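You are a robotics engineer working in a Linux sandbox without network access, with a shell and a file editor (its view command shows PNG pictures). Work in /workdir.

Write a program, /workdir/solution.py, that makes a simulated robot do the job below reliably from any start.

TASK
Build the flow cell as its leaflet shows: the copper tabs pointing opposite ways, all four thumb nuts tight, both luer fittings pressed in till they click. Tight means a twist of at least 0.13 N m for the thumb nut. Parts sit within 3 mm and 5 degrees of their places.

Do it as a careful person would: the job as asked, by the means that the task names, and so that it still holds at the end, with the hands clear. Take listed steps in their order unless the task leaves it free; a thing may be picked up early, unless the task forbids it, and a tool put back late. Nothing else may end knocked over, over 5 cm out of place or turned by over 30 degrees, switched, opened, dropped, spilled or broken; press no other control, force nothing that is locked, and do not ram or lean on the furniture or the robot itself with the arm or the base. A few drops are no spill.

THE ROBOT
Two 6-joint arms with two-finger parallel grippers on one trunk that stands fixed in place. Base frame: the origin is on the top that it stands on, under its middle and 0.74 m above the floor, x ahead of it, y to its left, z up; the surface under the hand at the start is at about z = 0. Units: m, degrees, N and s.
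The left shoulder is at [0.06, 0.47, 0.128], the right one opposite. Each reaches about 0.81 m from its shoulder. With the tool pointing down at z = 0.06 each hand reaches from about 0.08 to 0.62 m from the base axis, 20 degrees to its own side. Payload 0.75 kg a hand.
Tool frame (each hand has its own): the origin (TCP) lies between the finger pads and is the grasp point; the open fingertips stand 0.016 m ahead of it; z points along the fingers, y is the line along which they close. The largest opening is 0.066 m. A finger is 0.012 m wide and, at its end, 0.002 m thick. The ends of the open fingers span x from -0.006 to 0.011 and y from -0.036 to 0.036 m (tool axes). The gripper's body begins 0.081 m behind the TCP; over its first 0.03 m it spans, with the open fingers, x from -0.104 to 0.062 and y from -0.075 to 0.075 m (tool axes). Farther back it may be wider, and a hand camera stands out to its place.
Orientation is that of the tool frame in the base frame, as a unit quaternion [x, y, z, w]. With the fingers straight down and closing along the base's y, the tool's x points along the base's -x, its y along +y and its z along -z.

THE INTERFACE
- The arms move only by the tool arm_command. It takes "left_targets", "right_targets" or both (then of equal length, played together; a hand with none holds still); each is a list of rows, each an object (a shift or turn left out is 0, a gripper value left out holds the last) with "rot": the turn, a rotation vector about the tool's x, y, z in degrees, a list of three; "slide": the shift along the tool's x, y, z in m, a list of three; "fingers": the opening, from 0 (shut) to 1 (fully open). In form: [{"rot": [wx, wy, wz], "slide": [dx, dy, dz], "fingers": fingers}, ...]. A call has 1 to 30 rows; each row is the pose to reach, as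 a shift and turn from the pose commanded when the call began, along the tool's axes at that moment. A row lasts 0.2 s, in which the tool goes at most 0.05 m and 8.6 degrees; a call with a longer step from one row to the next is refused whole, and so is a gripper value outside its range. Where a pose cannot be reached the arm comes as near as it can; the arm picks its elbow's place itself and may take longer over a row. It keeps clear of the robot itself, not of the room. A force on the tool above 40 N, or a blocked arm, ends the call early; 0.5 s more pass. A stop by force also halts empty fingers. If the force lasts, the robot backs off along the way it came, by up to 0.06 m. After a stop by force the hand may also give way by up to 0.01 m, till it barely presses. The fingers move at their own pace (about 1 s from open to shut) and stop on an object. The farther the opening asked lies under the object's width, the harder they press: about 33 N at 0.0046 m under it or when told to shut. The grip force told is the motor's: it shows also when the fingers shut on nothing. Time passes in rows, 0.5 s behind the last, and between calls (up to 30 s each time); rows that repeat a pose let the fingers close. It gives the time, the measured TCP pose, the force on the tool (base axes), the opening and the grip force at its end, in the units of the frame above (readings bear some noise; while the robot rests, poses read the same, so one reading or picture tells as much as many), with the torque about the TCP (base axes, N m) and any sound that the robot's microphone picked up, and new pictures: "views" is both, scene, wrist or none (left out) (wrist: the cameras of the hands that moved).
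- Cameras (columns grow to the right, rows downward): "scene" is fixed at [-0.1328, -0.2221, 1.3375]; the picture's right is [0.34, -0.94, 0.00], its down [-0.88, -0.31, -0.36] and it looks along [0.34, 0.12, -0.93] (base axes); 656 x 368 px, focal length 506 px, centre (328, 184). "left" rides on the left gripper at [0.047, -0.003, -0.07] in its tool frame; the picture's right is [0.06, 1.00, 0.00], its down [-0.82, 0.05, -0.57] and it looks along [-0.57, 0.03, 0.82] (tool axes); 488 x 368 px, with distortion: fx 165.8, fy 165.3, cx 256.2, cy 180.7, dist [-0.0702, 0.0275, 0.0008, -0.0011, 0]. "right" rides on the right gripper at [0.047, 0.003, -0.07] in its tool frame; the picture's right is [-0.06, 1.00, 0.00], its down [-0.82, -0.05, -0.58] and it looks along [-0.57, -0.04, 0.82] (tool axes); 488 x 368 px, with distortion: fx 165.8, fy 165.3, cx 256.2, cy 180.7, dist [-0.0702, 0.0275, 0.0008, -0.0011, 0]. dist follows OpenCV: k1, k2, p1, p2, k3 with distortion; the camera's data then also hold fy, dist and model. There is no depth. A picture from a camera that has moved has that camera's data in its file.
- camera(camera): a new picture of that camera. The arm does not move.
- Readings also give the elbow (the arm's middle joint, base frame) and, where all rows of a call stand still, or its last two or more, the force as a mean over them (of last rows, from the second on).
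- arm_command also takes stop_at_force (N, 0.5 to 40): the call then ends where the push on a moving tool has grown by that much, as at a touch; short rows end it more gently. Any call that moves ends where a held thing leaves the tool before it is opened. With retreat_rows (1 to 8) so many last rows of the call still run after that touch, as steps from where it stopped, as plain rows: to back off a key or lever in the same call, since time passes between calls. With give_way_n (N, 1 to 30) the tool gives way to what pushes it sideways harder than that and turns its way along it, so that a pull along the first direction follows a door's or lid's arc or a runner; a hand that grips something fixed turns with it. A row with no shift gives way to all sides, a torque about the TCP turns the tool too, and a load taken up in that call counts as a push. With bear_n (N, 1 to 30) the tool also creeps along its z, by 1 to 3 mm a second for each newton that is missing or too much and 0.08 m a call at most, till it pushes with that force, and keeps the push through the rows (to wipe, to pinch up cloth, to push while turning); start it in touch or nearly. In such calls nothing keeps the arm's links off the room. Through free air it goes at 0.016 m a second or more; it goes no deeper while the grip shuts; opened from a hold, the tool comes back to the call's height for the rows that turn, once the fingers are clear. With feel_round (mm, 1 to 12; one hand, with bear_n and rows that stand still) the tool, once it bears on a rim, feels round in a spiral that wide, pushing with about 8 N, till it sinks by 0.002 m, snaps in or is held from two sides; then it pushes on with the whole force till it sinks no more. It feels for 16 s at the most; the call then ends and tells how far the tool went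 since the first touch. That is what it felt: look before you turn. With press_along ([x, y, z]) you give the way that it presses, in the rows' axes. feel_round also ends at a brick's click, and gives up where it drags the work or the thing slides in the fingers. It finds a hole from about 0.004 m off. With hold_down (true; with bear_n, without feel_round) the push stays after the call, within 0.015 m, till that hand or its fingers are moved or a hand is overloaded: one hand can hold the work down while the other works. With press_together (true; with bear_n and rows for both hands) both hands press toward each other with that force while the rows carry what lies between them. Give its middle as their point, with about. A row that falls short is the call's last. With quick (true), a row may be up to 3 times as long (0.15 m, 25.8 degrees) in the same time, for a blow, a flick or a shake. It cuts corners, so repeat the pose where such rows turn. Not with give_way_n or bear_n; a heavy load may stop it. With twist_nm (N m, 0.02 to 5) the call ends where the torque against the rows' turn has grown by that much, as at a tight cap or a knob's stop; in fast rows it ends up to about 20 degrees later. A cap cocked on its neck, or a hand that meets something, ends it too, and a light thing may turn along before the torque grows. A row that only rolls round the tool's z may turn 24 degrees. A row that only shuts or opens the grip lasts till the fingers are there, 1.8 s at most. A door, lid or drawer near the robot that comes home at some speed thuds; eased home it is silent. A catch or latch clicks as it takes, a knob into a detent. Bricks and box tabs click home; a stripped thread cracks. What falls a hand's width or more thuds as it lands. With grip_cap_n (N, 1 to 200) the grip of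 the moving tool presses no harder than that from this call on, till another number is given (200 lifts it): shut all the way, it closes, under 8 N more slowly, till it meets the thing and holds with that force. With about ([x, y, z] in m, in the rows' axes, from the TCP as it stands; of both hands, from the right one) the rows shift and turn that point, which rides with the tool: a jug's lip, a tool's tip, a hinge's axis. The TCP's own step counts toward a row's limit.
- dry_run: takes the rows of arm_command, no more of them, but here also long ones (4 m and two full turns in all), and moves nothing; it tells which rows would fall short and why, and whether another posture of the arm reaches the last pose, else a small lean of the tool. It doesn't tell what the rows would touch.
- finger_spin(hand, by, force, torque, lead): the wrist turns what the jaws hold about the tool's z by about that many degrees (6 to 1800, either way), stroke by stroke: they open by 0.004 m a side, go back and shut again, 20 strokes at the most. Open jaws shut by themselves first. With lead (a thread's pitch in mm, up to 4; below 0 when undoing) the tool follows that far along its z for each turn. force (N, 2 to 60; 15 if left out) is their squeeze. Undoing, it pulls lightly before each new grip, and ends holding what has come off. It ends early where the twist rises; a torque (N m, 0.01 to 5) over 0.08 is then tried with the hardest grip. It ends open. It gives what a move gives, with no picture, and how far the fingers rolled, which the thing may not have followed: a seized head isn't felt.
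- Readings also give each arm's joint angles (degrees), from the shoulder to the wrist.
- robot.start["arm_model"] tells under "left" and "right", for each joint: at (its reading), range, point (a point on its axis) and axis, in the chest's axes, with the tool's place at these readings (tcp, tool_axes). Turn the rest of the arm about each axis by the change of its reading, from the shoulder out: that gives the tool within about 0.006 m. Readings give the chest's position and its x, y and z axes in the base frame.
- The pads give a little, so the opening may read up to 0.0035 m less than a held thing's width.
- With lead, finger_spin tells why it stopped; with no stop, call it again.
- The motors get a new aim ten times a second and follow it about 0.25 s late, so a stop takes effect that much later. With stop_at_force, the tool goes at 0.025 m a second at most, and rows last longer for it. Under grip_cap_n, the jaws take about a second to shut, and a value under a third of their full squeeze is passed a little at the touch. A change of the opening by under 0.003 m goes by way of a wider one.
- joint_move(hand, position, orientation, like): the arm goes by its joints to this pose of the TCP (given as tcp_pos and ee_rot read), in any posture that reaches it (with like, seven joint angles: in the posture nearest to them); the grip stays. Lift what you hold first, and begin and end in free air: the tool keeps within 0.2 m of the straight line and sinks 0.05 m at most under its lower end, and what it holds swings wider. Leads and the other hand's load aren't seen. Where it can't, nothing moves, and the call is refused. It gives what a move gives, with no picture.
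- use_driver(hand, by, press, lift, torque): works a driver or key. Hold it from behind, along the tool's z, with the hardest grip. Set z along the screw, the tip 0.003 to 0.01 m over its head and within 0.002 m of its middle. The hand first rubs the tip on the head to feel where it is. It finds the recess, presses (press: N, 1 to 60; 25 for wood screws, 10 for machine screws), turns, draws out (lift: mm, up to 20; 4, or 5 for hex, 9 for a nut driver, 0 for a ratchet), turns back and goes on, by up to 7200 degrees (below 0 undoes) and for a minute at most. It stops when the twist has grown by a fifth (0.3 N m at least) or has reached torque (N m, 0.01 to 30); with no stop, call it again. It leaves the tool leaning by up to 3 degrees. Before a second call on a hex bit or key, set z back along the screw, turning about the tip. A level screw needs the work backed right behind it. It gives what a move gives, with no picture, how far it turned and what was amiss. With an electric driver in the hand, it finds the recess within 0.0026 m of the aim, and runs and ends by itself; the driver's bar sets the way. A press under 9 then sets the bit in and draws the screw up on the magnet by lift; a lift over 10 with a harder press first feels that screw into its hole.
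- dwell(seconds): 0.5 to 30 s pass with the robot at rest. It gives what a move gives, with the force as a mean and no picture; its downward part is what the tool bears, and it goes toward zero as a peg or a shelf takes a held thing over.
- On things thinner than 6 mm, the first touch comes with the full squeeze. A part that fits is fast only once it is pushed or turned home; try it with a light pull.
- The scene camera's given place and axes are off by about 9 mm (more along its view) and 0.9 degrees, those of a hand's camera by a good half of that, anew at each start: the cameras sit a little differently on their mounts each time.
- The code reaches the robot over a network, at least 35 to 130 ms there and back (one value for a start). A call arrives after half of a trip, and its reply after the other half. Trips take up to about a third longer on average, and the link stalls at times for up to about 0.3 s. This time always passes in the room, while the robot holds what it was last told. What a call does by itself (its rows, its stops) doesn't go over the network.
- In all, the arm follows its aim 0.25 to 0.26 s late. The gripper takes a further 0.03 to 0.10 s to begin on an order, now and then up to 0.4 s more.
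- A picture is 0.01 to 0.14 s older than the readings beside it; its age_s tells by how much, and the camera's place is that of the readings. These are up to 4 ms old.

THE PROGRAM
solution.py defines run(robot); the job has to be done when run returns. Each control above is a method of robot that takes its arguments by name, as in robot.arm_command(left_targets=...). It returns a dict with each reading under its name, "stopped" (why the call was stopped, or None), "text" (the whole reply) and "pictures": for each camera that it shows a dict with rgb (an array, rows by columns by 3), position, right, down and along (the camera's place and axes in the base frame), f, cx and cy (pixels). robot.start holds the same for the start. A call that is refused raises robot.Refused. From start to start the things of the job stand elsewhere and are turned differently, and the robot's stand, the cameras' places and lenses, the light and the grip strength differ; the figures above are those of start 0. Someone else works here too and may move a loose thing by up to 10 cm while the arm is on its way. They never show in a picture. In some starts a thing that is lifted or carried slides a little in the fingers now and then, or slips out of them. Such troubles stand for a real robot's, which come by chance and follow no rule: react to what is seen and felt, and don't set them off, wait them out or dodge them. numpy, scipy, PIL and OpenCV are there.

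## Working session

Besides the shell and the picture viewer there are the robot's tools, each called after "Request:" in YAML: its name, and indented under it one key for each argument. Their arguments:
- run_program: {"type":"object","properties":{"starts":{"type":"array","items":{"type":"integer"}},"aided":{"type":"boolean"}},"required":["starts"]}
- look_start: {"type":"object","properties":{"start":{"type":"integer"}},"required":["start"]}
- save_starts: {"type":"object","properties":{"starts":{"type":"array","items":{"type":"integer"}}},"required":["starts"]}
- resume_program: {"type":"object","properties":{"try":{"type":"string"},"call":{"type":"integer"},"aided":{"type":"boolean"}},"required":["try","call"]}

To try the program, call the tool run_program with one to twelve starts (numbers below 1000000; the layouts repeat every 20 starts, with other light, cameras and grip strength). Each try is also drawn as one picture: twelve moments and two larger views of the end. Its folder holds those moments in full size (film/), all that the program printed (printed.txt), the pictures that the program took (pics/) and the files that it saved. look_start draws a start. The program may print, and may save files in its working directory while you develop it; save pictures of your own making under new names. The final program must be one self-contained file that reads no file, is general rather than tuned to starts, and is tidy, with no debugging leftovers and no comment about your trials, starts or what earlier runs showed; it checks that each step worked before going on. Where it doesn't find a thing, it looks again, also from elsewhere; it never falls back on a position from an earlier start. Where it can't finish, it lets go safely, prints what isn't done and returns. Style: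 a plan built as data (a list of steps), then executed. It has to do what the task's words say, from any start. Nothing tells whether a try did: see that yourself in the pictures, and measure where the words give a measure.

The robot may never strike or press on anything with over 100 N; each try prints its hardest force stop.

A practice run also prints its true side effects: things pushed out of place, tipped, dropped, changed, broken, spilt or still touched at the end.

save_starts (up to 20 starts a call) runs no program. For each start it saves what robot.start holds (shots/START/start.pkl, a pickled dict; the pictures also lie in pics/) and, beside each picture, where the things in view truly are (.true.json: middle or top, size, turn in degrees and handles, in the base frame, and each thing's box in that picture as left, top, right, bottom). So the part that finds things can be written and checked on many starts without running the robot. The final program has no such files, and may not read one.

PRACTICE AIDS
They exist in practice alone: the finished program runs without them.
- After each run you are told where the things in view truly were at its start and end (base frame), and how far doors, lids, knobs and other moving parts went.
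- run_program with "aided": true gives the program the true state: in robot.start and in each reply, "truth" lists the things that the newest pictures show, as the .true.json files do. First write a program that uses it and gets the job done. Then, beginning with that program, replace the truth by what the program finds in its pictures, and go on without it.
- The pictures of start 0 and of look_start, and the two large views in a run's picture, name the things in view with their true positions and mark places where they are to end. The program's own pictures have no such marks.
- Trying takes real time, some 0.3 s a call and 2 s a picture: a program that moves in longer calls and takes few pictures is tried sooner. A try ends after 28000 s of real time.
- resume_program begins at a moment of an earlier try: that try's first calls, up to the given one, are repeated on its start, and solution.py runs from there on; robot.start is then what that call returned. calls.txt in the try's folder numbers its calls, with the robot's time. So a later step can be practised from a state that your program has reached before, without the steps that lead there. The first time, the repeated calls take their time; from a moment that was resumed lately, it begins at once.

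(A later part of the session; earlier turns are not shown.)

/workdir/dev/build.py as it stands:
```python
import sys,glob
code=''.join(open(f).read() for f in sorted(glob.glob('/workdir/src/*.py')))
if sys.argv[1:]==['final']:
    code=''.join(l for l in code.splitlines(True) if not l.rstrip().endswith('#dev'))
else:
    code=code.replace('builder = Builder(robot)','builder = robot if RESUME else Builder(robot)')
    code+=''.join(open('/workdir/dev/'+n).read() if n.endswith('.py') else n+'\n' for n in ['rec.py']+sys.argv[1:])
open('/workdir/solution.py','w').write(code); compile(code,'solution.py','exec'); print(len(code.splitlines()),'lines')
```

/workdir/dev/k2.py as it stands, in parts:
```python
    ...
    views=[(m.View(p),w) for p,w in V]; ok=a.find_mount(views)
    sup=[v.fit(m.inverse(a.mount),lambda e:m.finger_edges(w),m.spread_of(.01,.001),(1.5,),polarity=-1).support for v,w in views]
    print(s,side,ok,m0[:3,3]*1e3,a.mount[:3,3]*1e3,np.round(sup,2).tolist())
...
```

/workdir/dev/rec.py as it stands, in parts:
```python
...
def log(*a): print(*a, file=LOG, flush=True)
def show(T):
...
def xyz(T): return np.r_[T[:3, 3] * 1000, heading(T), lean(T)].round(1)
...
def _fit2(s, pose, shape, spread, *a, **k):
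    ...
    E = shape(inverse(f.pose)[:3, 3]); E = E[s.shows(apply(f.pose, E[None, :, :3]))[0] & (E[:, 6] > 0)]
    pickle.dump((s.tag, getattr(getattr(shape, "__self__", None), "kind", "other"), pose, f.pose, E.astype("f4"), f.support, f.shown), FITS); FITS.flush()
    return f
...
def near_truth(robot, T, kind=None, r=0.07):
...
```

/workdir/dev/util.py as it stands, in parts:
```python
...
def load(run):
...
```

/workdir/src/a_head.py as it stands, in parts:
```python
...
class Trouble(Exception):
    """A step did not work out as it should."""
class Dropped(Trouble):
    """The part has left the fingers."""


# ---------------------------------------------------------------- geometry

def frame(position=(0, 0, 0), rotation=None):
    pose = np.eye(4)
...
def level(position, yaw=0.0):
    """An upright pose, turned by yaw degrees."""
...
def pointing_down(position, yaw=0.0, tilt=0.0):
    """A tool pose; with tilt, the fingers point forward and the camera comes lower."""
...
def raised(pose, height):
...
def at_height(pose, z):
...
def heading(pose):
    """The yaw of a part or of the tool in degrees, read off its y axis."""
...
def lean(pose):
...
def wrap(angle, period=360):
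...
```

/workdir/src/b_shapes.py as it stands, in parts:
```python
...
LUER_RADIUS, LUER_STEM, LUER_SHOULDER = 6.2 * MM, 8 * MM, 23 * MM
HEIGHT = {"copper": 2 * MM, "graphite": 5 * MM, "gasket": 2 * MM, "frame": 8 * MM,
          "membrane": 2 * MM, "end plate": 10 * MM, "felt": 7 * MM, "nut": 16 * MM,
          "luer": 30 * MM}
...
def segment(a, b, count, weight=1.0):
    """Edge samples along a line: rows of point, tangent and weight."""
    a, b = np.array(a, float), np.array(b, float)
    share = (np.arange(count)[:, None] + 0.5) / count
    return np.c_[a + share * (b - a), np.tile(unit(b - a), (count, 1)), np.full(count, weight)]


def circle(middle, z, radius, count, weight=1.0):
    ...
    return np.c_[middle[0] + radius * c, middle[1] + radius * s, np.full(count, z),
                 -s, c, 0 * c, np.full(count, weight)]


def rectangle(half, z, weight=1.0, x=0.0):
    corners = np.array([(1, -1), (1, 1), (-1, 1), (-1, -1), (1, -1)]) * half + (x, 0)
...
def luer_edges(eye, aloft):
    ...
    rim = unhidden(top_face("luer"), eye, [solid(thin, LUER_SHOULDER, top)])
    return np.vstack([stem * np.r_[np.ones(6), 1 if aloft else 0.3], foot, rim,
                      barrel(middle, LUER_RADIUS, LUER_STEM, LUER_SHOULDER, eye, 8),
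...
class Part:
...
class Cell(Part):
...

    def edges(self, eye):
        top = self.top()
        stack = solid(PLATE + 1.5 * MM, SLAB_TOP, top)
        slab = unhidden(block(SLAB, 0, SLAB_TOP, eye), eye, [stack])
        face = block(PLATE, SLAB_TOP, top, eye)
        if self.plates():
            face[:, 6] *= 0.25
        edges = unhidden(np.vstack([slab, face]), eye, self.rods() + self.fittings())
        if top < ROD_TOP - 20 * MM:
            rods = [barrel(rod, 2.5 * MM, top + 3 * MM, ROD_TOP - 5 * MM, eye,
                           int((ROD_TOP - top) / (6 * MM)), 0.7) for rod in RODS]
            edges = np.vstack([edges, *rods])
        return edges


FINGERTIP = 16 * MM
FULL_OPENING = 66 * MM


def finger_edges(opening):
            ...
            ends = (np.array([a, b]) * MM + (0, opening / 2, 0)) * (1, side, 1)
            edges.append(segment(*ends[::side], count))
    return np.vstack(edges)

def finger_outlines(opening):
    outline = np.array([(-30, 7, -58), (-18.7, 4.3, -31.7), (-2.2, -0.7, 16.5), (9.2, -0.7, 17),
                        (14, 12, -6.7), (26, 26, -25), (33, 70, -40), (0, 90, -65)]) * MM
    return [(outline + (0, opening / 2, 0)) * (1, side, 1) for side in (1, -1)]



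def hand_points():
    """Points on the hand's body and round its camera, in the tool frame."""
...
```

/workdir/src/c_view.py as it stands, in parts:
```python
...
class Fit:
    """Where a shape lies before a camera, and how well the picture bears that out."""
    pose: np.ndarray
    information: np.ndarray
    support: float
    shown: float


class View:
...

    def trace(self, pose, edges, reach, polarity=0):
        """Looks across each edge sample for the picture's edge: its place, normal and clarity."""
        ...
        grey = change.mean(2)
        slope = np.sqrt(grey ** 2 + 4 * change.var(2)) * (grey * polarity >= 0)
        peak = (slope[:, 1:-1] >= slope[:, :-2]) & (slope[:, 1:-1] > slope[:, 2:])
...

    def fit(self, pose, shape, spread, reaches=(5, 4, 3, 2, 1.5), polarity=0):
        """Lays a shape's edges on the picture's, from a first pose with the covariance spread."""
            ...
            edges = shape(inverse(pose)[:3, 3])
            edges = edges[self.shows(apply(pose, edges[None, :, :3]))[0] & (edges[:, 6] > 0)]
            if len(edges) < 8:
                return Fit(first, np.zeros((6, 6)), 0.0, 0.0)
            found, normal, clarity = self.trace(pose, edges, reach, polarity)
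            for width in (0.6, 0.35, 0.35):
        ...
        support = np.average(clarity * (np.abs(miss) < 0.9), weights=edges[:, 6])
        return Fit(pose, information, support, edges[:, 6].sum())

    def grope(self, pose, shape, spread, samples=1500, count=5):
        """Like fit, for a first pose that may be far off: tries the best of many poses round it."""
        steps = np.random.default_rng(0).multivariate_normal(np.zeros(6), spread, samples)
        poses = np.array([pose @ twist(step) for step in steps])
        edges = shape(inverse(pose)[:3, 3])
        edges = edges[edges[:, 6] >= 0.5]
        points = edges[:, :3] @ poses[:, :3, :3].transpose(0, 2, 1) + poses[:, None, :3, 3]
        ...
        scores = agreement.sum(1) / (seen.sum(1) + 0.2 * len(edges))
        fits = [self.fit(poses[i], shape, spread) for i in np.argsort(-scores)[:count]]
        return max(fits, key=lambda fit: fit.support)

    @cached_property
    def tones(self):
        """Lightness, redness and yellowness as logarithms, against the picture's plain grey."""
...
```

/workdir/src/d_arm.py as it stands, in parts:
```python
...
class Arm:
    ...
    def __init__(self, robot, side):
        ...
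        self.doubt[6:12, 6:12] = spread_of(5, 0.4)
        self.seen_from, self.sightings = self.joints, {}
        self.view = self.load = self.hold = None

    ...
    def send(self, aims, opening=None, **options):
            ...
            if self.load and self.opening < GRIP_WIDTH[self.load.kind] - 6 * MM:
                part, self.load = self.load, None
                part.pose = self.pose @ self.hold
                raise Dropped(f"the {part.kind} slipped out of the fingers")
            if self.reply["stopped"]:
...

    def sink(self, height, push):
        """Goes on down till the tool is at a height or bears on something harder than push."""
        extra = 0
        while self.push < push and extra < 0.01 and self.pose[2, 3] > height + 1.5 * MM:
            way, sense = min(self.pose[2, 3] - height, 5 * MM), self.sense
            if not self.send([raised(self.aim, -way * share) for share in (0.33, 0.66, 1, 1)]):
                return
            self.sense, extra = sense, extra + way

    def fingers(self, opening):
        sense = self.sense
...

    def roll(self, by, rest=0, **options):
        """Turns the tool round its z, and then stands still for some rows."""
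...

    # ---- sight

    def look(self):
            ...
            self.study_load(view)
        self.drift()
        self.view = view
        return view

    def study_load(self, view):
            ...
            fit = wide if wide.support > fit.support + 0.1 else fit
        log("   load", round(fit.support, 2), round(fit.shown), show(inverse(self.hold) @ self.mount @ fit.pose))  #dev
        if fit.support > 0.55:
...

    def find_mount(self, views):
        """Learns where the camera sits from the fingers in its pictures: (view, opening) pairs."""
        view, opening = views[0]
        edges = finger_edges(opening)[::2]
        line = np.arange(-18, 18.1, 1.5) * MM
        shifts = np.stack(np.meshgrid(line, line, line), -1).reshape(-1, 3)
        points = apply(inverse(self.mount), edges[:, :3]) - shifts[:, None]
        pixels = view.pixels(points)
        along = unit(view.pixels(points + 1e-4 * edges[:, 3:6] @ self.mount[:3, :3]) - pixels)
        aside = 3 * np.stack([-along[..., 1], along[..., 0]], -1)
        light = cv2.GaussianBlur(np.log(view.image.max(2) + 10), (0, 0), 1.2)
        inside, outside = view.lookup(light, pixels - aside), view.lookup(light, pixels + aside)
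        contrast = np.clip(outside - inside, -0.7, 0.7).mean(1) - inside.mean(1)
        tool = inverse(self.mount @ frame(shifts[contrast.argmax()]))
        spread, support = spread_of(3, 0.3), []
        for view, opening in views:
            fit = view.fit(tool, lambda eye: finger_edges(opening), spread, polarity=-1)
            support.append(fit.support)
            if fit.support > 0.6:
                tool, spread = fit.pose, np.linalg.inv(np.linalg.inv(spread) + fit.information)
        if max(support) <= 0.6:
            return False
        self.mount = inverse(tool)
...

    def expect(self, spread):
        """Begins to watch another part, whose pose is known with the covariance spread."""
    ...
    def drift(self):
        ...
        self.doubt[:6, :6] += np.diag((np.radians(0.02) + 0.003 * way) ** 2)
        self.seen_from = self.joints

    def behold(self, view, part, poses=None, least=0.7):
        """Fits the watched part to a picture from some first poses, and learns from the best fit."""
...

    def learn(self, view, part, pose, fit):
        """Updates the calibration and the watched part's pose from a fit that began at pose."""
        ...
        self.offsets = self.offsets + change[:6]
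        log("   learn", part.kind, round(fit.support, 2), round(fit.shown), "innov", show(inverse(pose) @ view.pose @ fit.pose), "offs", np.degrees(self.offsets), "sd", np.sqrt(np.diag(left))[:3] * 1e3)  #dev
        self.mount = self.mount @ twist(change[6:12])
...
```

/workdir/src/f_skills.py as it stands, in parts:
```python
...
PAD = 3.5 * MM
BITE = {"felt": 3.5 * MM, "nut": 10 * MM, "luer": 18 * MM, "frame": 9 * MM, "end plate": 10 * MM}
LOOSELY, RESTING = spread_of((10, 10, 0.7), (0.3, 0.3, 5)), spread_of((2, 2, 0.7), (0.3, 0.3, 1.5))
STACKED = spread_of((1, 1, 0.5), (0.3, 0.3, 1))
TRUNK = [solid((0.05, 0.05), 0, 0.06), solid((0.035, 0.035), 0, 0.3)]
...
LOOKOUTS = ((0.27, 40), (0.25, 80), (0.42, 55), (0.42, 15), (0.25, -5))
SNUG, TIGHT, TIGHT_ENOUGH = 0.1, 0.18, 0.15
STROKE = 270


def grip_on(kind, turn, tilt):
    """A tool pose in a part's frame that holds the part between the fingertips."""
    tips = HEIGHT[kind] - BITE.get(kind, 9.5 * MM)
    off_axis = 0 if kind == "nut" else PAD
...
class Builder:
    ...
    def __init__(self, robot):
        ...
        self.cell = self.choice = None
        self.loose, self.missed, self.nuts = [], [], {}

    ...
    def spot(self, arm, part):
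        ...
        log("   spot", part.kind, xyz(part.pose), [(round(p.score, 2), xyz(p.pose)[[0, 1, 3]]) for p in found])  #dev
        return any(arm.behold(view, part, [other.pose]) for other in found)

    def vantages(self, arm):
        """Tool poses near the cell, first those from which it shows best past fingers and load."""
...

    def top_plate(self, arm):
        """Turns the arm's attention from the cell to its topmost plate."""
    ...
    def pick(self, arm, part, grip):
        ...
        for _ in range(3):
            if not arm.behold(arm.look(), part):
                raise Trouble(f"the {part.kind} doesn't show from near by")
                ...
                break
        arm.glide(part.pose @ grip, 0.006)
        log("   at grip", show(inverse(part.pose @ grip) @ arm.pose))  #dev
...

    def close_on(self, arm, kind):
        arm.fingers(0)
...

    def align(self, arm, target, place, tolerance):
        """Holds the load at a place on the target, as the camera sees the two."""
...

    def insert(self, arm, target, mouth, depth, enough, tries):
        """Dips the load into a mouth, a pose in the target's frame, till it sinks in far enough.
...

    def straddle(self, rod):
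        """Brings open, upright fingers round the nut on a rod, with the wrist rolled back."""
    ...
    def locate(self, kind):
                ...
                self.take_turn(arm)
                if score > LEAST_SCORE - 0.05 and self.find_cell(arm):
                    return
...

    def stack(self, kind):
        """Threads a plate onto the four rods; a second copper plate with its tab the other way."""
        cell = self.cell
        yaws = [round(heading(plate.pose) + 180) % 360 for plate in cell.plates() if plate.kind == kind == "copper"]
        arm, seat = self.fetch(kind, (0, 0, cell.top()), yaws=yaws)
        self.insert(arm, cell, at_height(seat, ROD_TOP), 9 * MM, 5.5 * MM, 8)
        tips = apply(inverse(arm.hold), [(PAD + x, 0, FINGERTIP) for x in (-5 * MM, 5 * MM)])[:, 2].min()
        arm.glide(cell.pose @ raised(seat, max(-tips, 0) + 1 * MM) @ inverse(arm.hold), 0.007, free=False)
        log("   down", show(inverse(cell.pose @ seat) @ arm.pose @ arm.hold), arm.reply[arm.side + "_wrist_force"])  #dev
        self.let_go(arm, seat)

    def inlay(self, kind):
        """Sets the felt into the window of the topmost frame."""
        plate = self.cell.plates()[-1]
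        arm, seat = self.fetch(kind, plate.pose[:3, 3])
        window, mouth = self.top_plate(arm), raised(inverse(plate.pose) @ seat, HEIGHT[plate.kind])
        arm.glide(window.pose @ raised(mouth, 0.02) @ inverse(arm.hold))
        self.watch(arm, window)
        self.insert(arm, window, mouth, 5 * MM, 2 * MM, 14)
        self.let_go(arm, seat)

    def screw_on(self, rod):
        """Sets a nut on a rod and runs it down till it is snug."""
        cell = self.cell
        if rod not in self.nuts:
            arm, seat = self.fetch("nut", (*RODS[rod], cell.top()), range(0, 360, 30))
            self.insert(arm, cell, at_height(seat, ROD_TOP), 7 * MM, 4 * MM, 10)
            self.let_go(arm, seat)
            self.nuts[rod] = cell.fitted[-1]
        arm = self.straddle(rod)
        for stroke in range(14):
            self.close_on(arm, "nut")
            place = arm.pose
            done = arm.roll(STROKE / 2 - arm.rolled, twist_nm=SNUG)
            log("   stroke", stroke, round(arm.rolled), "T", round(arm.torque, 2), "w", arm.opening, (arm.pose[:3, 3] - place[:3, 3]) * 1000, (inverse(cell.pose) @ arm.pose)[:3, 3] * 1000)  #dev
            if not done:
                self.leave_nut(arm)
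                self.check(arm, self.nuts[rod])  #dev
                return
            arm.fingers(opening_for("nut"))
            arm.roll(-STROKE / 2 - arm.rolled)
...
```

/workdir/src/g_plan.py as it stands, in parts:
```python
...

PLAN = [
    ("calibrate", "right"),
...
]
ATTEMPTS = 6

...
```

View /workdir/tmp/a.png

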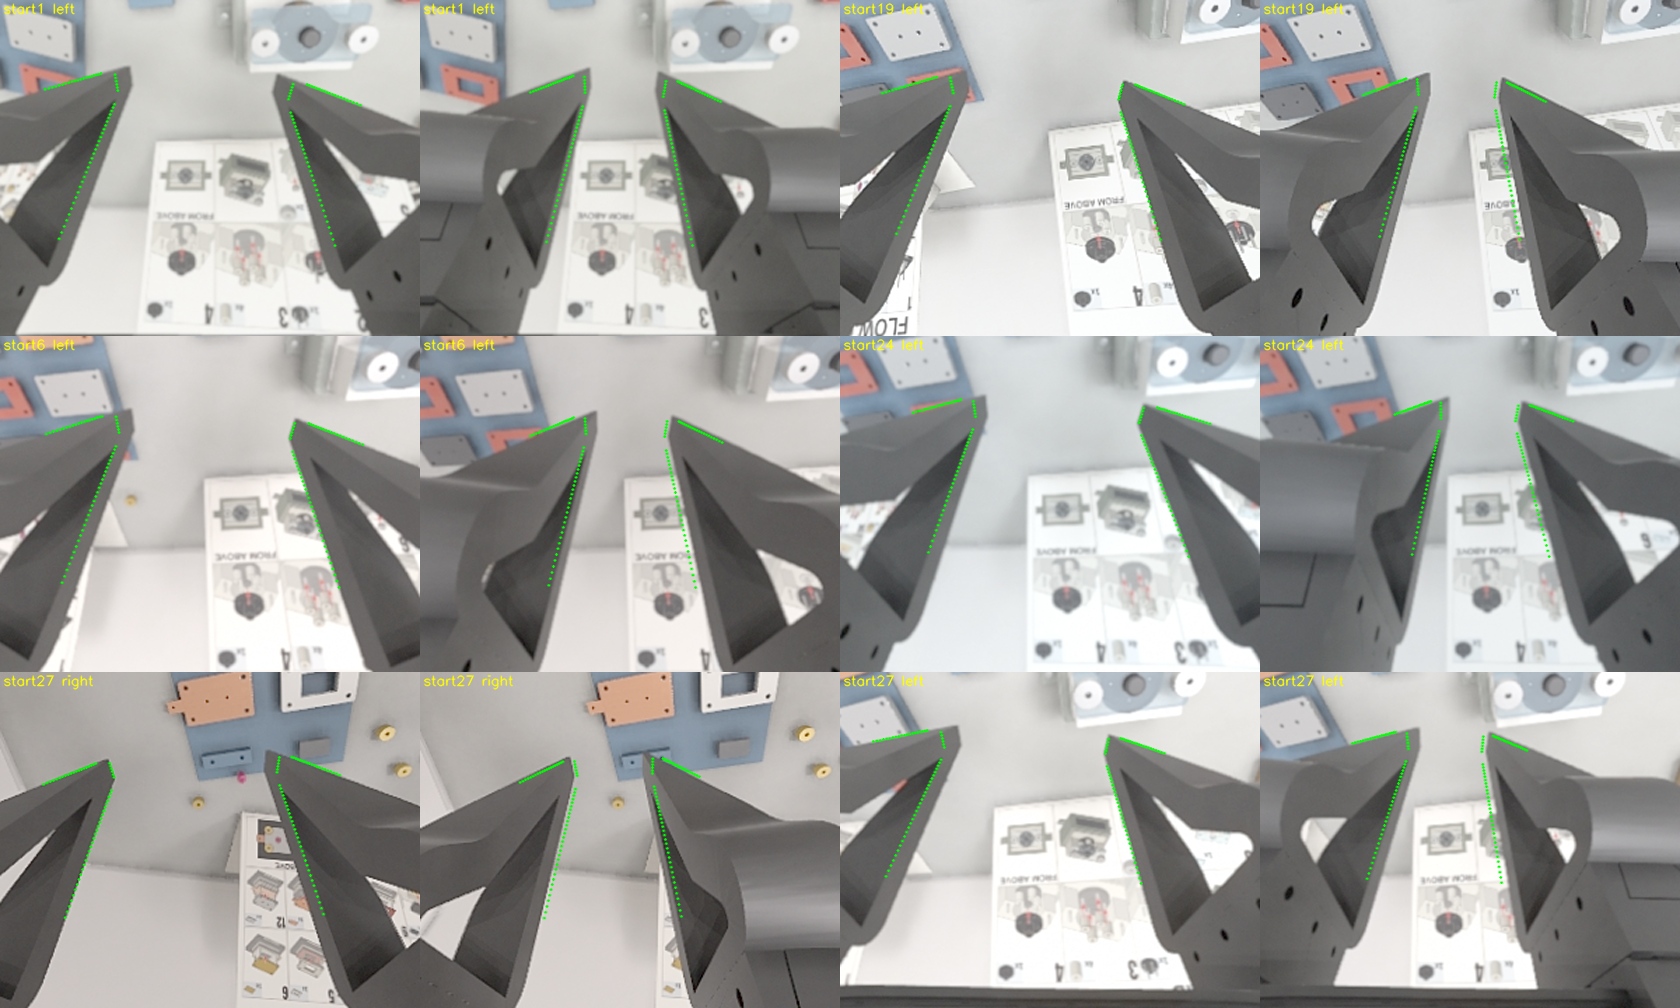

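```bash
cd /workdir; python3 - <<'E'
import re
p='src/d_arm.py'; s=open(p).read()
a=s.index('    def find_mount(self, views):'); b=s.index('    def expect(self, spread):')
s=s[:a]+'''    def find_mount(self, views):
        """Learns where the camera sits from the fingers in its pictures: (view, opening) pairs."""
        line = np.arange(-21, 21.1, 1.5) * MM
        shifts = np.stack(np.meshgrid(line, line, line), -1).reshape(-1, 3)
        scores = sum(view.silhouette(inverse(self.mount), finger_edges(opening)[::2], shifts)
                     for view, opening in views)
        for _ in range(8):
            shift = shifts[scores.argmax()]
            scores[np.linalg.norm(shifts - shift, axis=1) < 3 * MM] = -np.inf
            tool, spread, support = inverse(self.mount @ frame(shift)), spread_of(3, 0.3), 1.0
            for view, opening in views:
                fit = view.fit(tool, lambda eye: finger_edges(opening), spread)
                tool, spread = fit.pose, np.linalg.inv(np.linalg.inv(spread) + fit.information)
                support = min(support, fit.support)
            log("   mount", _, round(support, 2))  #dev
            if support > 0.75:
                self.mount = inverse(tool)
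                self.doubt[6:12, 6:12] = spread_of(0.4, 0.3)
                return True
        return False

'''+s[b:]
open(p,'w').write(s)

p='src/c_view.py'; s=open(p).read()
s=s.replace("def trace(self, pose, edges, reach, polarity=0):","def trace(self, pose, edges, reach):")
s=s.replace("* (grey * polarity >= 0)","* (grey * edges[:, 7:] <= 0)")
s=s.replace("reaches=(5, 4, 3, 2, 1.5), polarity=0):","reaches=(5, 4, 3, 2, 1.5)):")
s=s.replace("self.trace(pose, edges, reach, polarity)","self.trace(pose, edges, reach)")
s=s.replace('''    @cached_property
    def tones(self):''','''    def silhouette(self, pose, edges, shifts):
        """How well edges part a dark shape from a lighter ground, for each shift of the camera."""
        points = apply(pose, edges[:, :3]) - shifts[:, None]
        pixels = self.pixels(points)
        along = unit(self.pixels(points + 1e-4 * edges[:, 3:6] @ pose[:3, :3].T) - pixels)
        aside = 2.5 * np.stack([-along[..., 1], along[..., 0]], -1)
        light = cv2.GaussianBlur(np.log(self.image.max(2) + 30), (0, 0), 1.2)
        contrast = self.lookup(light, pixels + aside) - self.lookup(light, pixels - aside)
        return np.clip(contrast, -1, 1).mean(1)

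    @cached_property
    def tones(self):''')
open(p,'w').write(s)

p='src/b_shapes.py'; s=open(p).read()
s=s.replace('''    """Edge samples along a line: rows of point, tangent and weight."""
    a, b = np.array(a, float), np.array(b, float)
    share = (np.arange(count)[:, None] + 0.5) / count
    return np.c_[a + share * (b - a), np.tile(unit(b - a), (count, 1)), np.full(count, weight)]
''','''    """Edge samples along a line: rows of point, tangent, weight and polarity.

    The polarity is 1 where the picture must be darker on the left-hand side, else 0.
    """
    a, b = np.array(a, float), np.array(b, float)
    share = (np.arange(count)[:, None] + 0.5) / count
    return np.c_[a + share * (b - a), np.tile((*unit(b - a), weight, 0), (count, 1))]
''')
s=s.replace("-s, c, 0 * c, np.full(count, weight)]","-s, c, 0 * c, np.full(count, weight), 0 * c]")
s=s.replace("stem * np.r_[np.ones(6), 1 if aloft else 0.3]","weighted(stem, 1 if aloft else 0.3)")
s=s.replace('''def rectangle(half, z''','''def weighted(edges, factor):
    return edges * (1, 1, 1, 1, 1, 1, factor, 1)


def dark_inside(edges):
    return np.c_[edges[:, :7], np.ones(len(edges))]


def rectangle(half, z''')
s=s.replace('''            edges.append(segment(*ends[::side], count))
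    return np.vstack(edges)''','''            edges.append(segment(*ends[::side], count))
    return dark_inside(np.vstack(edges))''')
open(p,'w').write(s)
E
cd dev; sed -i 's/,polarity=-1//' k2.py; python3 k2.py 0.8 | paste - - | cut -c1-120; grep -n "each with the finger on its" ../src/b_shapes.py
```

```text
   mount 0 0.96	start1 right True [ 47.5   1.9 -70.1] [ 49.7  -0.  -66. ] [0.95, 0.96]
   mount 0 0.94	start1 left True [ 46.9  -3.  -69.5] [ 51.9  -2.8 -79.6] [1.0, 0.94]
   mount 0 0.95	start12 right True [ 46.5   2.8 -69.7] [ 44.8   3.9 -65.1] [0.97, 0.95]
   mount 0 0.98	start12 left True [ 47.3  -2.8 -69.6] [ 39.7  -1.  -66.3] [1.0, 0.98]
   mount 0 1.0	start19 right True [ 48.    3.7 -69.7] [ 48.3   1.2 -81.2] [1.0, 1.0]
   mount 0 1.0	start19 left True [ 47.4  -2.7 -69.6] [ 51.   -3.  -72.8] [1.0, 1.0]
   mount 0 0.97	start6 right True [ 47.2   2.3 -69.9] [ 46.7   4.5 -73.4] [0.98, 0.99]
   mount 0 0.95	start6 left True [ 47.3  -3.1 -69.5] [ 49.5  -6.5 -68.3] [0.96, 1.0]
   mount 0 0.96	start24 right True [ 48.3   2.8 -69.4] [ 49.5   6.1 -68.2] [0.96, 1.0]
   mount 0 0.98	start24 left True [ 47.5  -2.8 -69.4] [ 46.2 -11.  -74.4] [0.98, 0.99]
   mount 0 0.98	start27 right True [ 47.7   2.  -69.9] [ 52.6  10.6 -70.2] [0.99, 0.98]
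   mount 0 0.98	start27 left True [ 47.   -2.9 -69.5] [ 47.1   2.  -81.1] [0.99, 0.98]
   mount 0 0.99	start29 right True [ 47.9   2.3 -70. ] [ 46.9   5.2 -66.4] [0.99, 0.99]
   mount 0 0.96	start29 left True [ 47.5  -2.8 -69.6] [ 46.8  -1.5 -68.3] [0.96, 0.99]
   mount 0 0.97	start30 right True [ 48.5   2.4 -69.8] [ 40.8   1.1 -65.2] [0.97, 0.98]
   mount 0 0.99	start30 left True [ 47.4  -2.9 -69.6] [ 48.1  -4.2 -74.4] [0.99, 0.99]
   mount 0 0.98	start31 right True [ 48.1   3.5 -69.9] [ 43.5   5.6 -74. ] [0.98, 1.0]
   mount 0 0.99	start31 left True [ 47.5  -2.7 -69.7] [ 49.3  -2.  -70.2] [0.98, 1.0]
   mount 0 0.89	start33 right True [ 48.3   3.1 -69.7] [ 44.9   4.5 -71.9] [0.99, 0.89]
   mount 0 0.98	start33 left True [ 47.3  -2.9 -69.4] [ 53.6   1.1 -80.4] [0.98, 0.98]
   mount 0 0.88	start34 right True [ 47.    3.3 -70. ] [ 52.5   3.7 -72. ] [0.97, 0.89]
   mount 0 0.99	start34 left True [ 47.2  -2.7 -69.9] [ 52.7  -1.8 -78.7] [1.0, 0.99]
   mount 0 0.96	start35 right True [ 46.3   2.5 -69.6] [ 51.6   4.  -69.1] [0.99, 0.96]
   mount 0 0.98	start35 left True [ 47.3  -2.7 -69.5] [ 46.8  -4.7 -66.9] [0.98, 0.98]
   mount 0 0.96	start36 right True [ 48.    2.5 -69.7] [ 37.8   4.3 -66.7] [0.98, 0.96]
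   mount 0 0.97	start36 left True [ 47.   -2.7 -69.3] [ 45.2  -5.8 -72. ] [1.0, 0.97]
   mount 0 0.98	start37 right True [ 48.1   2.6 -69.7] [ 41.3   8.  -70.7] [0.99, 0.98]
   mount 0 1.0	start37 left True [ 47.5  -3.1 -69.6] [ 48.4   1.  -77.3] [1.0, 1.0]
   mount 0 0.94	start38 right True [ 47.2   2.3 -69.6] [ 52.7   1.  -81.5] [0.98, 0.94]
   mount 0 0.98	start38 left True [ 47.3  -2.8 -69.7] [ 48.2  -1.1 -71.5] [0.98, 1.0]
   mount 0 0.99	start40 right True [ 46.4   2.3 -69.9] [ 49.7   9.5 -69.2] [0.99, 1.0]
   mount 0 0.99	start40 left True [ 47.4  -2.6 -69.5] [ 46.3  -2.4 -70.2] [0.99, 1.0]
256:    """The fingers' outlines in the tool frame, each with the finger on its right-hand side."""
```

```bash
cd /workdir; cp -r src tmp/src_v2; python3 - <<'E'
def edit(p, *pairs):
    s=open(p).read()
    for a,b in pairs:
        assert s.count(a)==1,(p,a,s.count(a))
        s=s.replace(a,b)
    open(p,'w').write(s)
def swap(p, start, end, new):
    s=open(p).read(); a=s.index(start); b=s.index(end,a) if end else len(s)
    open(p,'w').write(s[:a]+new+s[b:])
open('/workdir/dev/ed.py','w').write('''def edit(p, *pairs):
    p='/workdir/src/'+p; s=open(p).read()
    for a,b in pairs:
        assert s.count(a)==1,(p,a,s.count(a))
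        s=s.replace(a,b)
    open(p,'w').write(s)
def swap(p, start, end, new):
    p='/workdir/src/'+p; s=open(p).read(); assert s.count(start)==1,(start,s.count(start)); a=s.index(start); b=s.index(end,a+1) if end else len(s)
    open(p,'w').write(s[:a]+new+s[b:])
''')
E
cd dev; python3 - <<'E'
from ed import *
edit('a_head.py',('''    """The part has left the fingers."""
''','''    """The part has left the fingers."""


class Missing(Trouble):
    """The part that the step before has fitted is not there."""
'''))
edit('b_shapes.py',
('"gasket": 2 * MM, "frame"','"gasket": 1.8 * MM, "frame"'),('"membrane": 2 * MM, "end','"membrane": 1.5 * MM, "end'),
('each with the finger on its right-hand side."""','each with the finger on its left-hand side."""'),
('''def dark_inside(edges):''','''def placed(pose, edges):
    return np.c_[apply(pose, edges[:, :3]), edges[:, 3:6] @ pose[:3, :3].T, edges[:, 6:]]


def dark_inside(edges):'''),
('(0, 90, -65)]) * MM\n    return [(outline + (0, opening / 2, 0)) * (1, side, 1) for side in (1, -1)]\n\n\n\n','(0, 90, -65)]) * MM\n    return [(outline + (0, opening / 2, 0)) * (1, side, 1) for side in (1, -1)]\n\n\n'),
)
swap('b_shapes.py','''    def edges(self, eye):
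        top = self.top()''','FINGERTIP = ','''    def edges(self, eye):
        """The plates have play on the rods, so their edges count for less than the base's."""
        top, plates = self.top(), self.plates()
        slab = unhidden(dark_inside(block(SLAB, 0, SLAB_TOP, eye)), eye,
                        [solid(PLATE + 1.5 * MM, SLAB_TOP, top)])
        face = block(PLATE, SLAB_TOP, top, eye)
        if plates:
            face = weighted(np.vstack([face, placed(plates[-1].pose, markings(plates[-1].kind))]), 0.35)
        edges = [unhidden(np.vstack([slab, face]), eye, self.rods() + self.fittings())]
        edges += [placed(part.pose, weighted(top_face("nut"), 0.5))
                  for part in self.fitted if part.kind == "nut"]
        if top < ROD_TOP - 20 * MM:
            edges += [barrel(rod, 2.5 * MM, top + 3 * MM, ROD_TOP - 5 * MM, eye,
                             int((ROD_TOP - top) / (6 * MM)), 0.7) for rod in RODS]
        return np.vstack(edges)


''')
edit('c_view.py',
('''    """Where a shape lies before a camera, and how well the picture bears that out."""''',
 '''    """Where a shape lies before a camera, the share of it in sight, and the share borne out."""'''),
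('''    support: float
    shown: float
''','''    shown: float
    support: float
'''),
('''reaches=(5, 4, 3, 2, 1.5)):
        """Lays a shape's edges on the picture's, from a first pose with the covariance spread."""
        first, prior = pose, np.linalg.inv(spread)
''','''reaches=(5, 4, 3, 2, 1.5), start=None):
        """Lays a shape's edges on the picture's, near a pose known with the covariance spread."""
        first, prior = pose, np.linalg.inv(spread)
        pose = pose if start is None else start
'''),
('''            edges = edges[self.shows(''','''            whole = edges[:, 6].sum()
            edges = edges[self.shows('''),
('return Fit(pose, information, support, edges[:, 6].sum())','return Fit(pose, information, edges[:, 6].sum() / whole, support)'),
('''        steps = np.random.default_rng(0).multivariate_normal(np.zeros(6), spread, samples)
''','''        steps = 1.3 * np.random.default_rng(0).multivariate_normal(np.zeros(6), spread, samples)
'''),
('edges = edges[edges[:, 6] >= 0.5]','edges = edges[edges[:, 6] > 0.3]'),
('''        fits = [self.fit(poses[i], shape, spread) for i in np.argsort(-scores)[:count]]
        return max(fits, key=lambda fit: fit.support)''','''        starts = [pose, *poses[np.argsort(-scores)[:count]]]
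        return max((self.fit(pose, shape, spread, start=start) for start in starts),
                   key=lambda fit: fit.support * np.sqrt(fit.shown))'''),
('samples=1500, count=5','samples=1500, count=4'),
)
edit('d_arm.py',
('self.seen_from, self.sightings = self.joints, {}\n        self.view = self.load = self.hold = None','self.seen_from = self.joints\n        self.load = self.hold = None'),
('        self.drift()\n        self.view = view\n','        self.drift()\n'),
('round(fit.support, 2), round(fit.shown), show(inverse(self.hold)','round(fit.support, 2), round(fit.shown, 2), show(inverse(self.hold)'),
('round(fit.support, 2), round(fit.shown), "innov"','round(fit.support, 2), round(fit.shown, 2), "innov"'),
)
swap('d_arm.py','    def sink(self','    def fingers(','''    def sink(self, height, push):
        """Goes on down till the tool is at a height or bears on something harder than push."""
        left = self.pose[2, 3] - height + 6 * MM
        while self.push < push and left > 0 and self.pose[2, 3] > height + 1.5 * MM:
            way, sense = min(self.pose[2, 3] - height, 4 * MM), self.sense
            if not self.send([raised(self.aim, -way * share) for share in (0.33, 0.66, 1, 1)]):
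                return
            self.sense, left = sense, left - way

''')
swap('d_arm.py','    def roll(self','    # ---- sight','''    def roll(self, by, step=23, **options):
        """Turns the tool round its z."""
        count = int(np.ceil(abs(by) / step))
        return self.send([self.aim @ level((0, 0, 0), by * (i + 1) / count) for i in range(count)], **options)

    def wring(self):
        """Turns the tool on a little, and tells the torque that it takes."""
        self.roll(6, 2)
        return self.torque

''')
swap('d_arm.py','    def behold(self','    def learn(self','''    def behold(self, view, part, pose, least=0.7):
        """Searches a picture for the watched part round a pose; tells whether it shows plainly."""
        slope = self.sensitivity(pose)
        fit = view.grope(inverse(view.pose) @ pose, part.edges, slope @ self.doubt @ slope.T)
        if fit.support < least or fit.shown < 0.55:
            log("   NOT SEEN", part.kind, round(fit.support, 2), round(fit.shown, 2))  #dev
            return False
        self.learn(view, part, pose, fit)
        return True

    def glimpse(self, view, part):
        """Learns what it can from the little that may show of a part whose pose is well known."""
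        slope = self.sensitivity(part.pose)
        fit = view.fit(inverse(view.pose) @ part.pose, part.edges, slope @ self.doubt @ slope.T, (3, 2, 2, 1.5))
        if fit.support > 0.5:
            self.learn(view, part, part.pose, fit)
        else: log("   NOT SEEN glimpse", part.kind, round(fit.support, 2), round(fit.shown, 2))  #dev

''')
F='f_skills.py'
edit(F,('''LOOSELY, RESTING = spread_of((10, 10, 0.7), (0.3, 0.3, 5)), spread_of((2, 2, 0.7), (0.3, 0.3, 1.5))
''','''LOOSELY = spread_of((8, 8, 0.7), (0.3, 0.3, 4))
ASKEW = spread_of((1.5, 1.5, 3), (4, 4, 1.5))
'''),
('SNUG, TIGHT, TIGHT_ENOUGH = 0.1, 0.18, 0.15','SNUG, TIGHT, TIGHT_ENOUGH = 0.1, 0.19, 0.16'),
('self.loose, self.missed, self.nuts = [], [], {}','self.loose, self.missed, self.dips = [], [], 0'),
('return any(arm.behold(view, part, [other.pose]) for other in found)','return any(arm.behold(view, part, other.pose) for other in found)'),
('if not arm.behold(arm.look(), part):','if not arm.behold(arm.look(), part, part.pose):'),
('if score > LEAST_SCORE - 0.05 and self.find_cell(arm):','''place = pointing_down(cell.pose[:3, 3])
                if score > LEAST_SCORE - 0.05 and self.find_cell(arm, place @ level((0, 0, 0), -arm.chain.bearing(place))):'''),
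)
swap(F,'    def vantages(self','    def top_plate(','''    def vantages(self, arm, view, tool):
        """Poses near the given one, first those from which the cell shows best past fingers and load."""
        cell, options = self.cell, []
        rim = apply(cell.pose, np.vstack([rectangle(SLAB + 12 * MM, SLAB_TOP),
                                          rectangle(PLATE + 8 * MM, cell.top())])[:, :3])
        for turn in (0, 40, -40, 80, -80):
            for x in (-0.12, -0.06, -0.03, 0, 0.03, 0.06, 0.1):
                for y in (0, 0.06, -0.06, 0.1, -0.1, 0.14, -0.14):
                    stand = level((*cell.pose[:2, 3], 0.16), heading(tool) + turn)
                    pose = stand @ pointing_down((x, y, 0), 0, 180 - lean(tool))
                    shown = view.shows(apply(inverse(pose @ arm.mount), rim)[None]).mean()
                    options.append((1.5 * np.hypot(x, y) + abs(turn) / 600 - shown, pose))
        taken = []
        for _, pose in sorted(options, key=lambda option: option[0]):
            if all(apart(pose, other) > 0.07 for other in taken):
                if arm.chain.strain(pose) < 0.9 and not self.crowding(pose):
                    taken.append(pose)
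                    yield pose

    def sight_cell(self, arm, view):
        """Measures the cell where it is thought to be, or else round about."""
        cell = self.cell
        arm.expect(LOOSELY)
        ground = level((*cell.pose[:2, 3], 0), heading(cell.pose))
        if arm.behold(view, cell, ground, 0.75):
            return True
        for _, pose in view.match(cell, ground, 0.16, 2 * MM, 3):
            turn = wrap(heading(pose) - heading(ground), 180)
            if arm.behold(view, cell, level(pose[:3, 3], heading(ground) + turn), 0.6):
                return True
        return False

    def find_cell(self, arm, tool):
        """Gets a plain sight of the cell with the tool held much as given; tells whether it did."""
        view = arm.look()
        near = apart(arm.pose, self.cell.pose) < 0.1 and arm.pose[2, 3] > CARRY_HEIGHT - 0.01
        if near and not arm.load and self.sight_cell(arm, view):
            return True
        for pose in islice(self.vantages(arm, view, tool), 4):
            arm.travel(pose)
            if self.sight_cell(arm, arm.look()):
                return True
        return False

    def come_over(self, arm, tool):
        """Measures the cell anew and brings the tool to a pose in its frame, high over it."""
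        if not self.find_cell(arm, self.cell.pose @ tool):
            raise Trouble("the base isn't where it was")
        arm.travel(self.cell.pose @ tool)
        self.watch(arm, self.cell)

    def watch(self, arm, target):
        """Measures the cell, or the topmost plate past the rods and what is on them."""
        view = arm.look()
        if target is not self.cell:
            view.cover(self.cell.pose, self.cell.rods() + self.cell.fittings())
        arm.glimpse(view, target)

''')
swap(F,'        arm.glide(part.pose @ grip, 0.006)','    def close_on(','''        arm.glide(part.pose @ grip, 0.005, stop_at_force=15)
        log("   at grip", show(inverse(part.pose @ grip) @ arm.pose), arm.push)  #dev
        if arm.pose[2, 3] > (part.pose @ grip)[2, 3] + 4 * MM:
            raise Trouble(f"the fingers met something above the {part.kind}")
        self.close_on(arm, part.kind)
        arm.load, arm.hold = part, inverse(arm.pose) @ part.pose
        arm.hold[1, 3] = 0
        self.loose.remove(part)
        self.dips = 0
        arm.glide(raised(arm.pose, 0.04), 0.008)

''')
swap(F,'    def insert(self','    def straddle(','''    def dip(self, arm, target, mouth, aside, depth):
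        """Lowers the load gently at a mouth, a pose in the target's frame; tells where it got to."""
        goal = target.pose @ mouth @ frame((*aside, 0)) @ inverse(arm.hold)
        arm.run_up(raised(goal, 1 * MM), depth + 1 * MM)
        arm.sink(goal[2, 3] - depth, TOUCH)
        log("   dip", self.dips, aside * 1000)  #dev
        return self.measure(arm, target, mouth)

    def insert(self, arm, target, mouth, depth, enough):
        """Dips the load into a mouth till it sinks in far enough.

        Each dip makes up for where the earlier ones came down, and after some it feels round.
        """
        lead = np.zeros(2)
        for _ in range(8):
            radius = min(0.5 * MM * np.sqrt(max(self.dips - 1, 0)), 2.2 * MM)
            around = radius * np.array([np.cos(2.4 * self.dips), np.sin(2.4 * self.dips)])
            miss = self.dip(arm, target, mouth, lead + around, depth)
            if miss[2, 3] < -enough and lean(miss) < 4:
                return
            self.dips += 1
            lead -= 0.4 * (miss[:2, 3] - around)
            if miss[2, 3] < -2 * MM:
                arm.glide(raised(arm.pose, 5 * MM - miss[2, 3]), 0.006, free=False)
        raise Trouble(f"the {arm.load.kind} won't go in")

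    def let_go(self, arm, seat):
        part, arm.load = arm.load, None
        arm.fingers(opening_for(part.kind))
        self.cell.fitted.append(Part(part.kind, seat))
        arm.glide(at_height(arm.pose, CARRY_HEIGHT), 0.015)

    def put_back(self):
        """Sets a load down where it was taken from."""
        for arm in self.arms:
            if arm.load:
                part, goal = arm.load, arm.load.pose @ inverse(arm.hold)
                arm.travel(raised(goal, 0.02))
                arm.settle(raised(goal, 5 * MM), 1.5 * MM, 3)
                arm.glide(goal, 0.003)
                arm.load = None
                arm.fingers(opening_for(part.kind))
                self.loose.append(part)

    def lies_flat(self, arm):
        """Whether the topmost plate is seen to lie at its seat."""
        cell, view = self.cell, arm.look()
        plate = cell.plates()[-1]
        view.cover(cell.pose, cell.rods())
        seat = inverse(view.pose) @ cell.pose @ plate.pose
        fit = view.grope(seat, plate.edges, ASKEW)
        miss = inverse(seat) @ fit.pose
        log("   CHECK", plate.kind, round(fit.support, 2), round(fit.shown, 2), show(miss))  #dev
        near_truth(self.robot, self.cell.pose, plate.kind)  #dev
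        return fit.support > 0.65 and lean(miss) < 2 and np.linalg.norm(miss[:3, 3]) < 3.5 * MM

    def pat(self, arm, opening, rub=False):
        """Presses the fingertips on the part laid last; tells how far above its place they stop."""
        part = self.cell.fitted[-1]
        goal = raised(self.cell.pose @ part.pose @ self.choice.grip, bite(part.kind))
        arm.fingers(opening)
        arm.glide(raised(goal, 0.022), 0.012)
        arm.settle(raised(goal, 0.014), 1.2 * MM, 3)
        arm.sink(goal[2, 3] - 6 * MM, TOUCH + 2)
        if rub:
            angles = np.arange(1, 25) * np.pi / 6
            shifts = 4 * MM * np.sin(angles / 4)[:, None] * np.c_[np.cos(angles), np.sin(angles), 0 * angles]
            arm.send([frame(shift) @ arm.aim for shift in shifts])
            arm.sink(goal[2, 3] - 6 * MM, TOUCH + 2)
        height = arm.pose[2, 3] - goal[2, 3]
        log("   pat", opening, rub, (inverse(self.cell.pose) @ arm.pose)[:3, 3] * 1000 - (inverse(self.cell.pose) @ goal)[:3, 3] * 1000, arm.push)  #dev
        arm.glide(raised(arm.pose, 0.015), 0.008, free=False)
        return height

''')
swap(F,'    def stack(self',None,'''    def stack(self, kind):
        """Threads a plate onto the four rods; a second copper plate with its tab the other way."""
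        cell = self.cell
        yaws = [round(heading(plate.pose) + 180) % 360 for plate in cell.plates() if plate.kind == kind == "copper"]
        arm, seat = self.fetch(kind, (0, 0, cell.top()), yaws=yaws)
        self.align(arm, cell, at_height(seat, ROD_TOP + 5 * MM))
        self.insert(arm, cell, at_height(seat, ROD_TOP), 9 * MM, 5.5 * MM)
        tips = apply(inverse(arm.hold), [(PAD + x, 0, FINGERTIP) for x in (-5 * MM, 5 * MM)])[:, 2].min()
        arm.glide(cell.pose @ raised(seat, max(-tips, 0) + 0.5 * MM) @ inverse(arm.hold), 0.007, free=False)
        log("   down", show(inverse(cell.pose @ seat) @ arm.pose @ arm.hold), arm.reply[arm.side + "_wrist_force"])  #dev
        self.let_go(arm, seat)

    def bed_down(self, kind):
        """Sees that the plate lies flat on the stack, and presses it down if it doesn't."""
        arm = self.choice.arm
        if not self.lies_flat(arm):
            height = self.pat(arm, 48 * MM)
            arm.glide(at_height(arm.pose, CARRY_HEIGHT), 0.015, opening=FULL_OPENING)
            if not self.lies_flat(arm) and height > 3 * MM:
                raise Trouble(f"the {kind} hangs on the rods")

    def inlay(self, kind):
        """Sets the felt into the window of the topmost frame, whose height it feels first."""
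        plate = self.cell.plates()[-1]
        arm, seat = self.fetch(kind, plate.pose[:3, 3])
        window, mouth = self.top_plate(arm), raised(inverse(plate.pose) @ seat, HEIGHT[plate.kind])
        arm.glide(window.pose @ raised(mouth, 0.025) @ inverse(arm.hold))
        self.watch(arm, window)
        rim = self.dip(arm, window, mouth, np.array([0, 5 * MM]), 5 * MM)[2, 3]
        mouth = raised(mouth, np.clip(rim, -3 * MM, 3 * MM))
        self.align(arm, window, raised(mouth, 5 * MM))
        self.insert(arm, window, mouth, 4.5 * MM, 1.7 * MM)
        self.let_go(arm, seat)

    def tuck_in(self, kind):
        """Feels that the felt is flush with its frame, and rubs it in if it isn't."""
        arm = self.choice.arm
        rim = self.pat(arm, 42 * MM)
        flush = any(self.pat(arm, 12 * MM, rub) < rim + 1.5 * MM for rub in (False, True, True))
        arm.glide(at_height(arm.pose, CARRY_HEIGHT), 0.015)
        arm.look(); near_truth(self.robot, self.cell.pose, kind)  #dev
        if not flush:
            raise Trouble("the felt stands out of the frame")

    def put_on(self, rod):
        """Sets a nut on a rod."""
        cell = self.cell
        arm, seat = self.fetch("nut", (*RODS[rod], cell.top()), range(0, 360, 30))
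        self.align(arm, cell, at_height(seat, ROD_TOP + 5 * MM))
        self.insert(arm, cell, at_height(seat, ROD_TOP), 7 * MM, 4 * MM)
        self.let_go(arm, at_height(seat, ROD_TOP - 8 * MM))

    def run_down(self, rod):
        """Spins the nut down, stroke by stroke, till it is snug."""
        arm, nut = self.straddle(rod), self.cell.fitted[-1]
        for stroke in range(14):
            self.close_on(arm, "nut")
            place = arm.pose  #dev
            free = arm.roll(STROKE / 2 - arm.rolled, twist_nm=SNUG)
            log("   stroke", stroke, round(arm.rolled), "T", round(arm.torque, 2), "w", arm.opening, (arm.pose[:3, 3] - place[:3, 3]) * 1000, (inverse(self.cell.pose) @ arm.pose)[:3, 3] * 1000)  #dev
            if not free:
                nut.pose = at_height(nut.pose, self.cell.top())
                self.leave_nut(arm)
                return
            arm.fingers(opening_for("nut"))
            arm.roll(-STROKE / 2 - arm.rolled)
        self.leave_nut(arm)
        raise Trouble("the nut turns without coming down")

    def tighten(self, rod):
        """Turns a nut on in small steps till its torque, less the wrist's friction, is reached.

        Fingers that slip on the nut wander off it, which ends the turn too.
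        """
        arm = self.straddle(rod)
        idle = np.mean([arm.wring() for _ in range(5)])
        self.close_on(arm, "nut")
        place, twists = arm.pose, [0, 0]
        while arm.rolled < STROKE / 2 and apart(arm.pose, place) < 2 * MM and np.mean(twists[-3:]) < TIGHT:
            twists.append(arm.wring() - idle)
        log("   tighten", rod, round(idle * 100), np.round(np.array(twists) * 100).astype(int), round(apart(arm.pose, place) * 1000, 1), arm.opening)  #dev
        self.leave_nut(arm)
        arm.look(); near_truth(self.robot, self.cell.pose, "nut")  #dev
        if sorted(twists)[-2] < TIGHT_ENOUGH:
            raise Trouble("the nut isn't tight yet")

    def press_in(self, port):
        """Pushes a luer fitting into a port of the end plate till it clicks."""
        plate = self.cell.plates()[-1]
        arm, seat = self.fetch("luer", (*PORTS[port], self.cell.top()))
        lid, mouth = self.top_plate(arm), inverse(plate.pose) @ seat
        arm.glide(lid.pose @ raised(mouth, 0.015) @ inverse(arm.hold))
        self.watch(arm, lid)
        self.align(arm, lid, raised(mouth, 5 * MM))
        arm.sounds = ""
        self.insert(arm, lid, mouth, 6.5 * MM, 3.5 * MM)
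        for _ in range(14):
            if "snap" in arm.sounds or arm.push > 24:
                break
            arm.send([raised(arm.aim, -depth * MM) for depth in (1, 2, 2)])
            log("   press", show(inverse(lid.pose @ mouth) @ arm.pose @ arm.hold), arm.push, arm.sounds)  #dev
        if "snap" not in arm.sounds:
            raise Trouble("the luer didn't click")
        self.let_go(arm, raised(seat, -LUER_STEM))
        arm.look(); near_truth(self.robot, self.cell.pose, "luer")  #dev

''')
edit(F,('''def grip_on(kind, turn, tilt):''','''def bite(kind):
    """How far below a part's top the fingertips reach."""
    return BITE.get(kind, 9 * MM)


def grip_on(kind, turn, tilt):'''),
('tips = HEIGHT[kind] - BITE.get(kind, 9.5 * MM)','tips = HEIGHT[kind] - bite(kind)'),
('"frame": 9 * MM, "end plate"','"end plate"'),
('STROKE = 270','STROKE = 270\nTOUCH = 7'),
('def align(self, arm, target, place, tolerance):','def align(self, arm, target, place, tolerance=0.9 * MM):'),
)
edit('d_arm.py',('''                part, self.load = self.load, None
                part.pose = self.pose @ self.hold
''','''                part, self.load = self.load, None
                log("   DROP", part.kind, "from", xyz(part.pose), "at", xyz(self.pose), self.reply.get("heard"), self.reply["stopped"])  #dev
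'''))
swap('g_plan.py','PLAN = [','ATTEMPTS','''def layers(*kinds):
    return [(action, kind) for kind in kinds for action in ("stack", "bed_down")]


PLAN = [
    ("calibrate", "right"),
    ("calibrate", "left"),
    ("locate", "cell"),
    *layers("copper", "graphite", "gasket", "frame", "membrane", "frame"),
    ("inlay", "felt"),
    ("tuck_in", "felt"),
    *layers("gasket", "graphite", "copper", "end plate"),
    *[(action, rod) for rod in range(len(RODS)) for action in ("put_on", "run_down")],
    *[("tighten", rod) for rod in range(len(RODS))],
    *[("press_in", port) for port in range(len(PORTS))],
]
''')
E
cd ..; sed -i 's/f.support, f.shown), FITS)/f.support, 100 * f.shown), FITS)/' dev/rec.py; python3 dev/build.py; python3 -m pyflakes solution.py 2>/dev/null | head; grep -n "idle\|\.push" src/f_skills.py | head -20
```

```text
1686 lines
253:        log("   at grip", show(inverse(part.pose @ grip) @ arm.pose), arm.push)  #dev
356:        log("   pat", opening, rub, (inverse(self.cell.pose) @ arm.pose)[:3, 3] * 1000 - (inverse(self.cell.pose) @ goal)[:3, 3] * 1000, arm.push)  #dev
492:        idle = np.mean([arm.wring() for _ in range(5)])
496:            twists.append(arm.wring() - idle)
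497:        log("   tighten", rod, round(idle * 100), np.round(np.array(twists) * 100).astype(int), round(apart(arm.pose, place) * 1000, 1), arm.opening)  #dev
514:            if "snap" in arm.sounds or arm.push > 24:
517:            log("   press", show(inverse(lid.pose @ mouth) @ arm.pose @ arm.hold), arm.push, arm.sounds)  #dev
```

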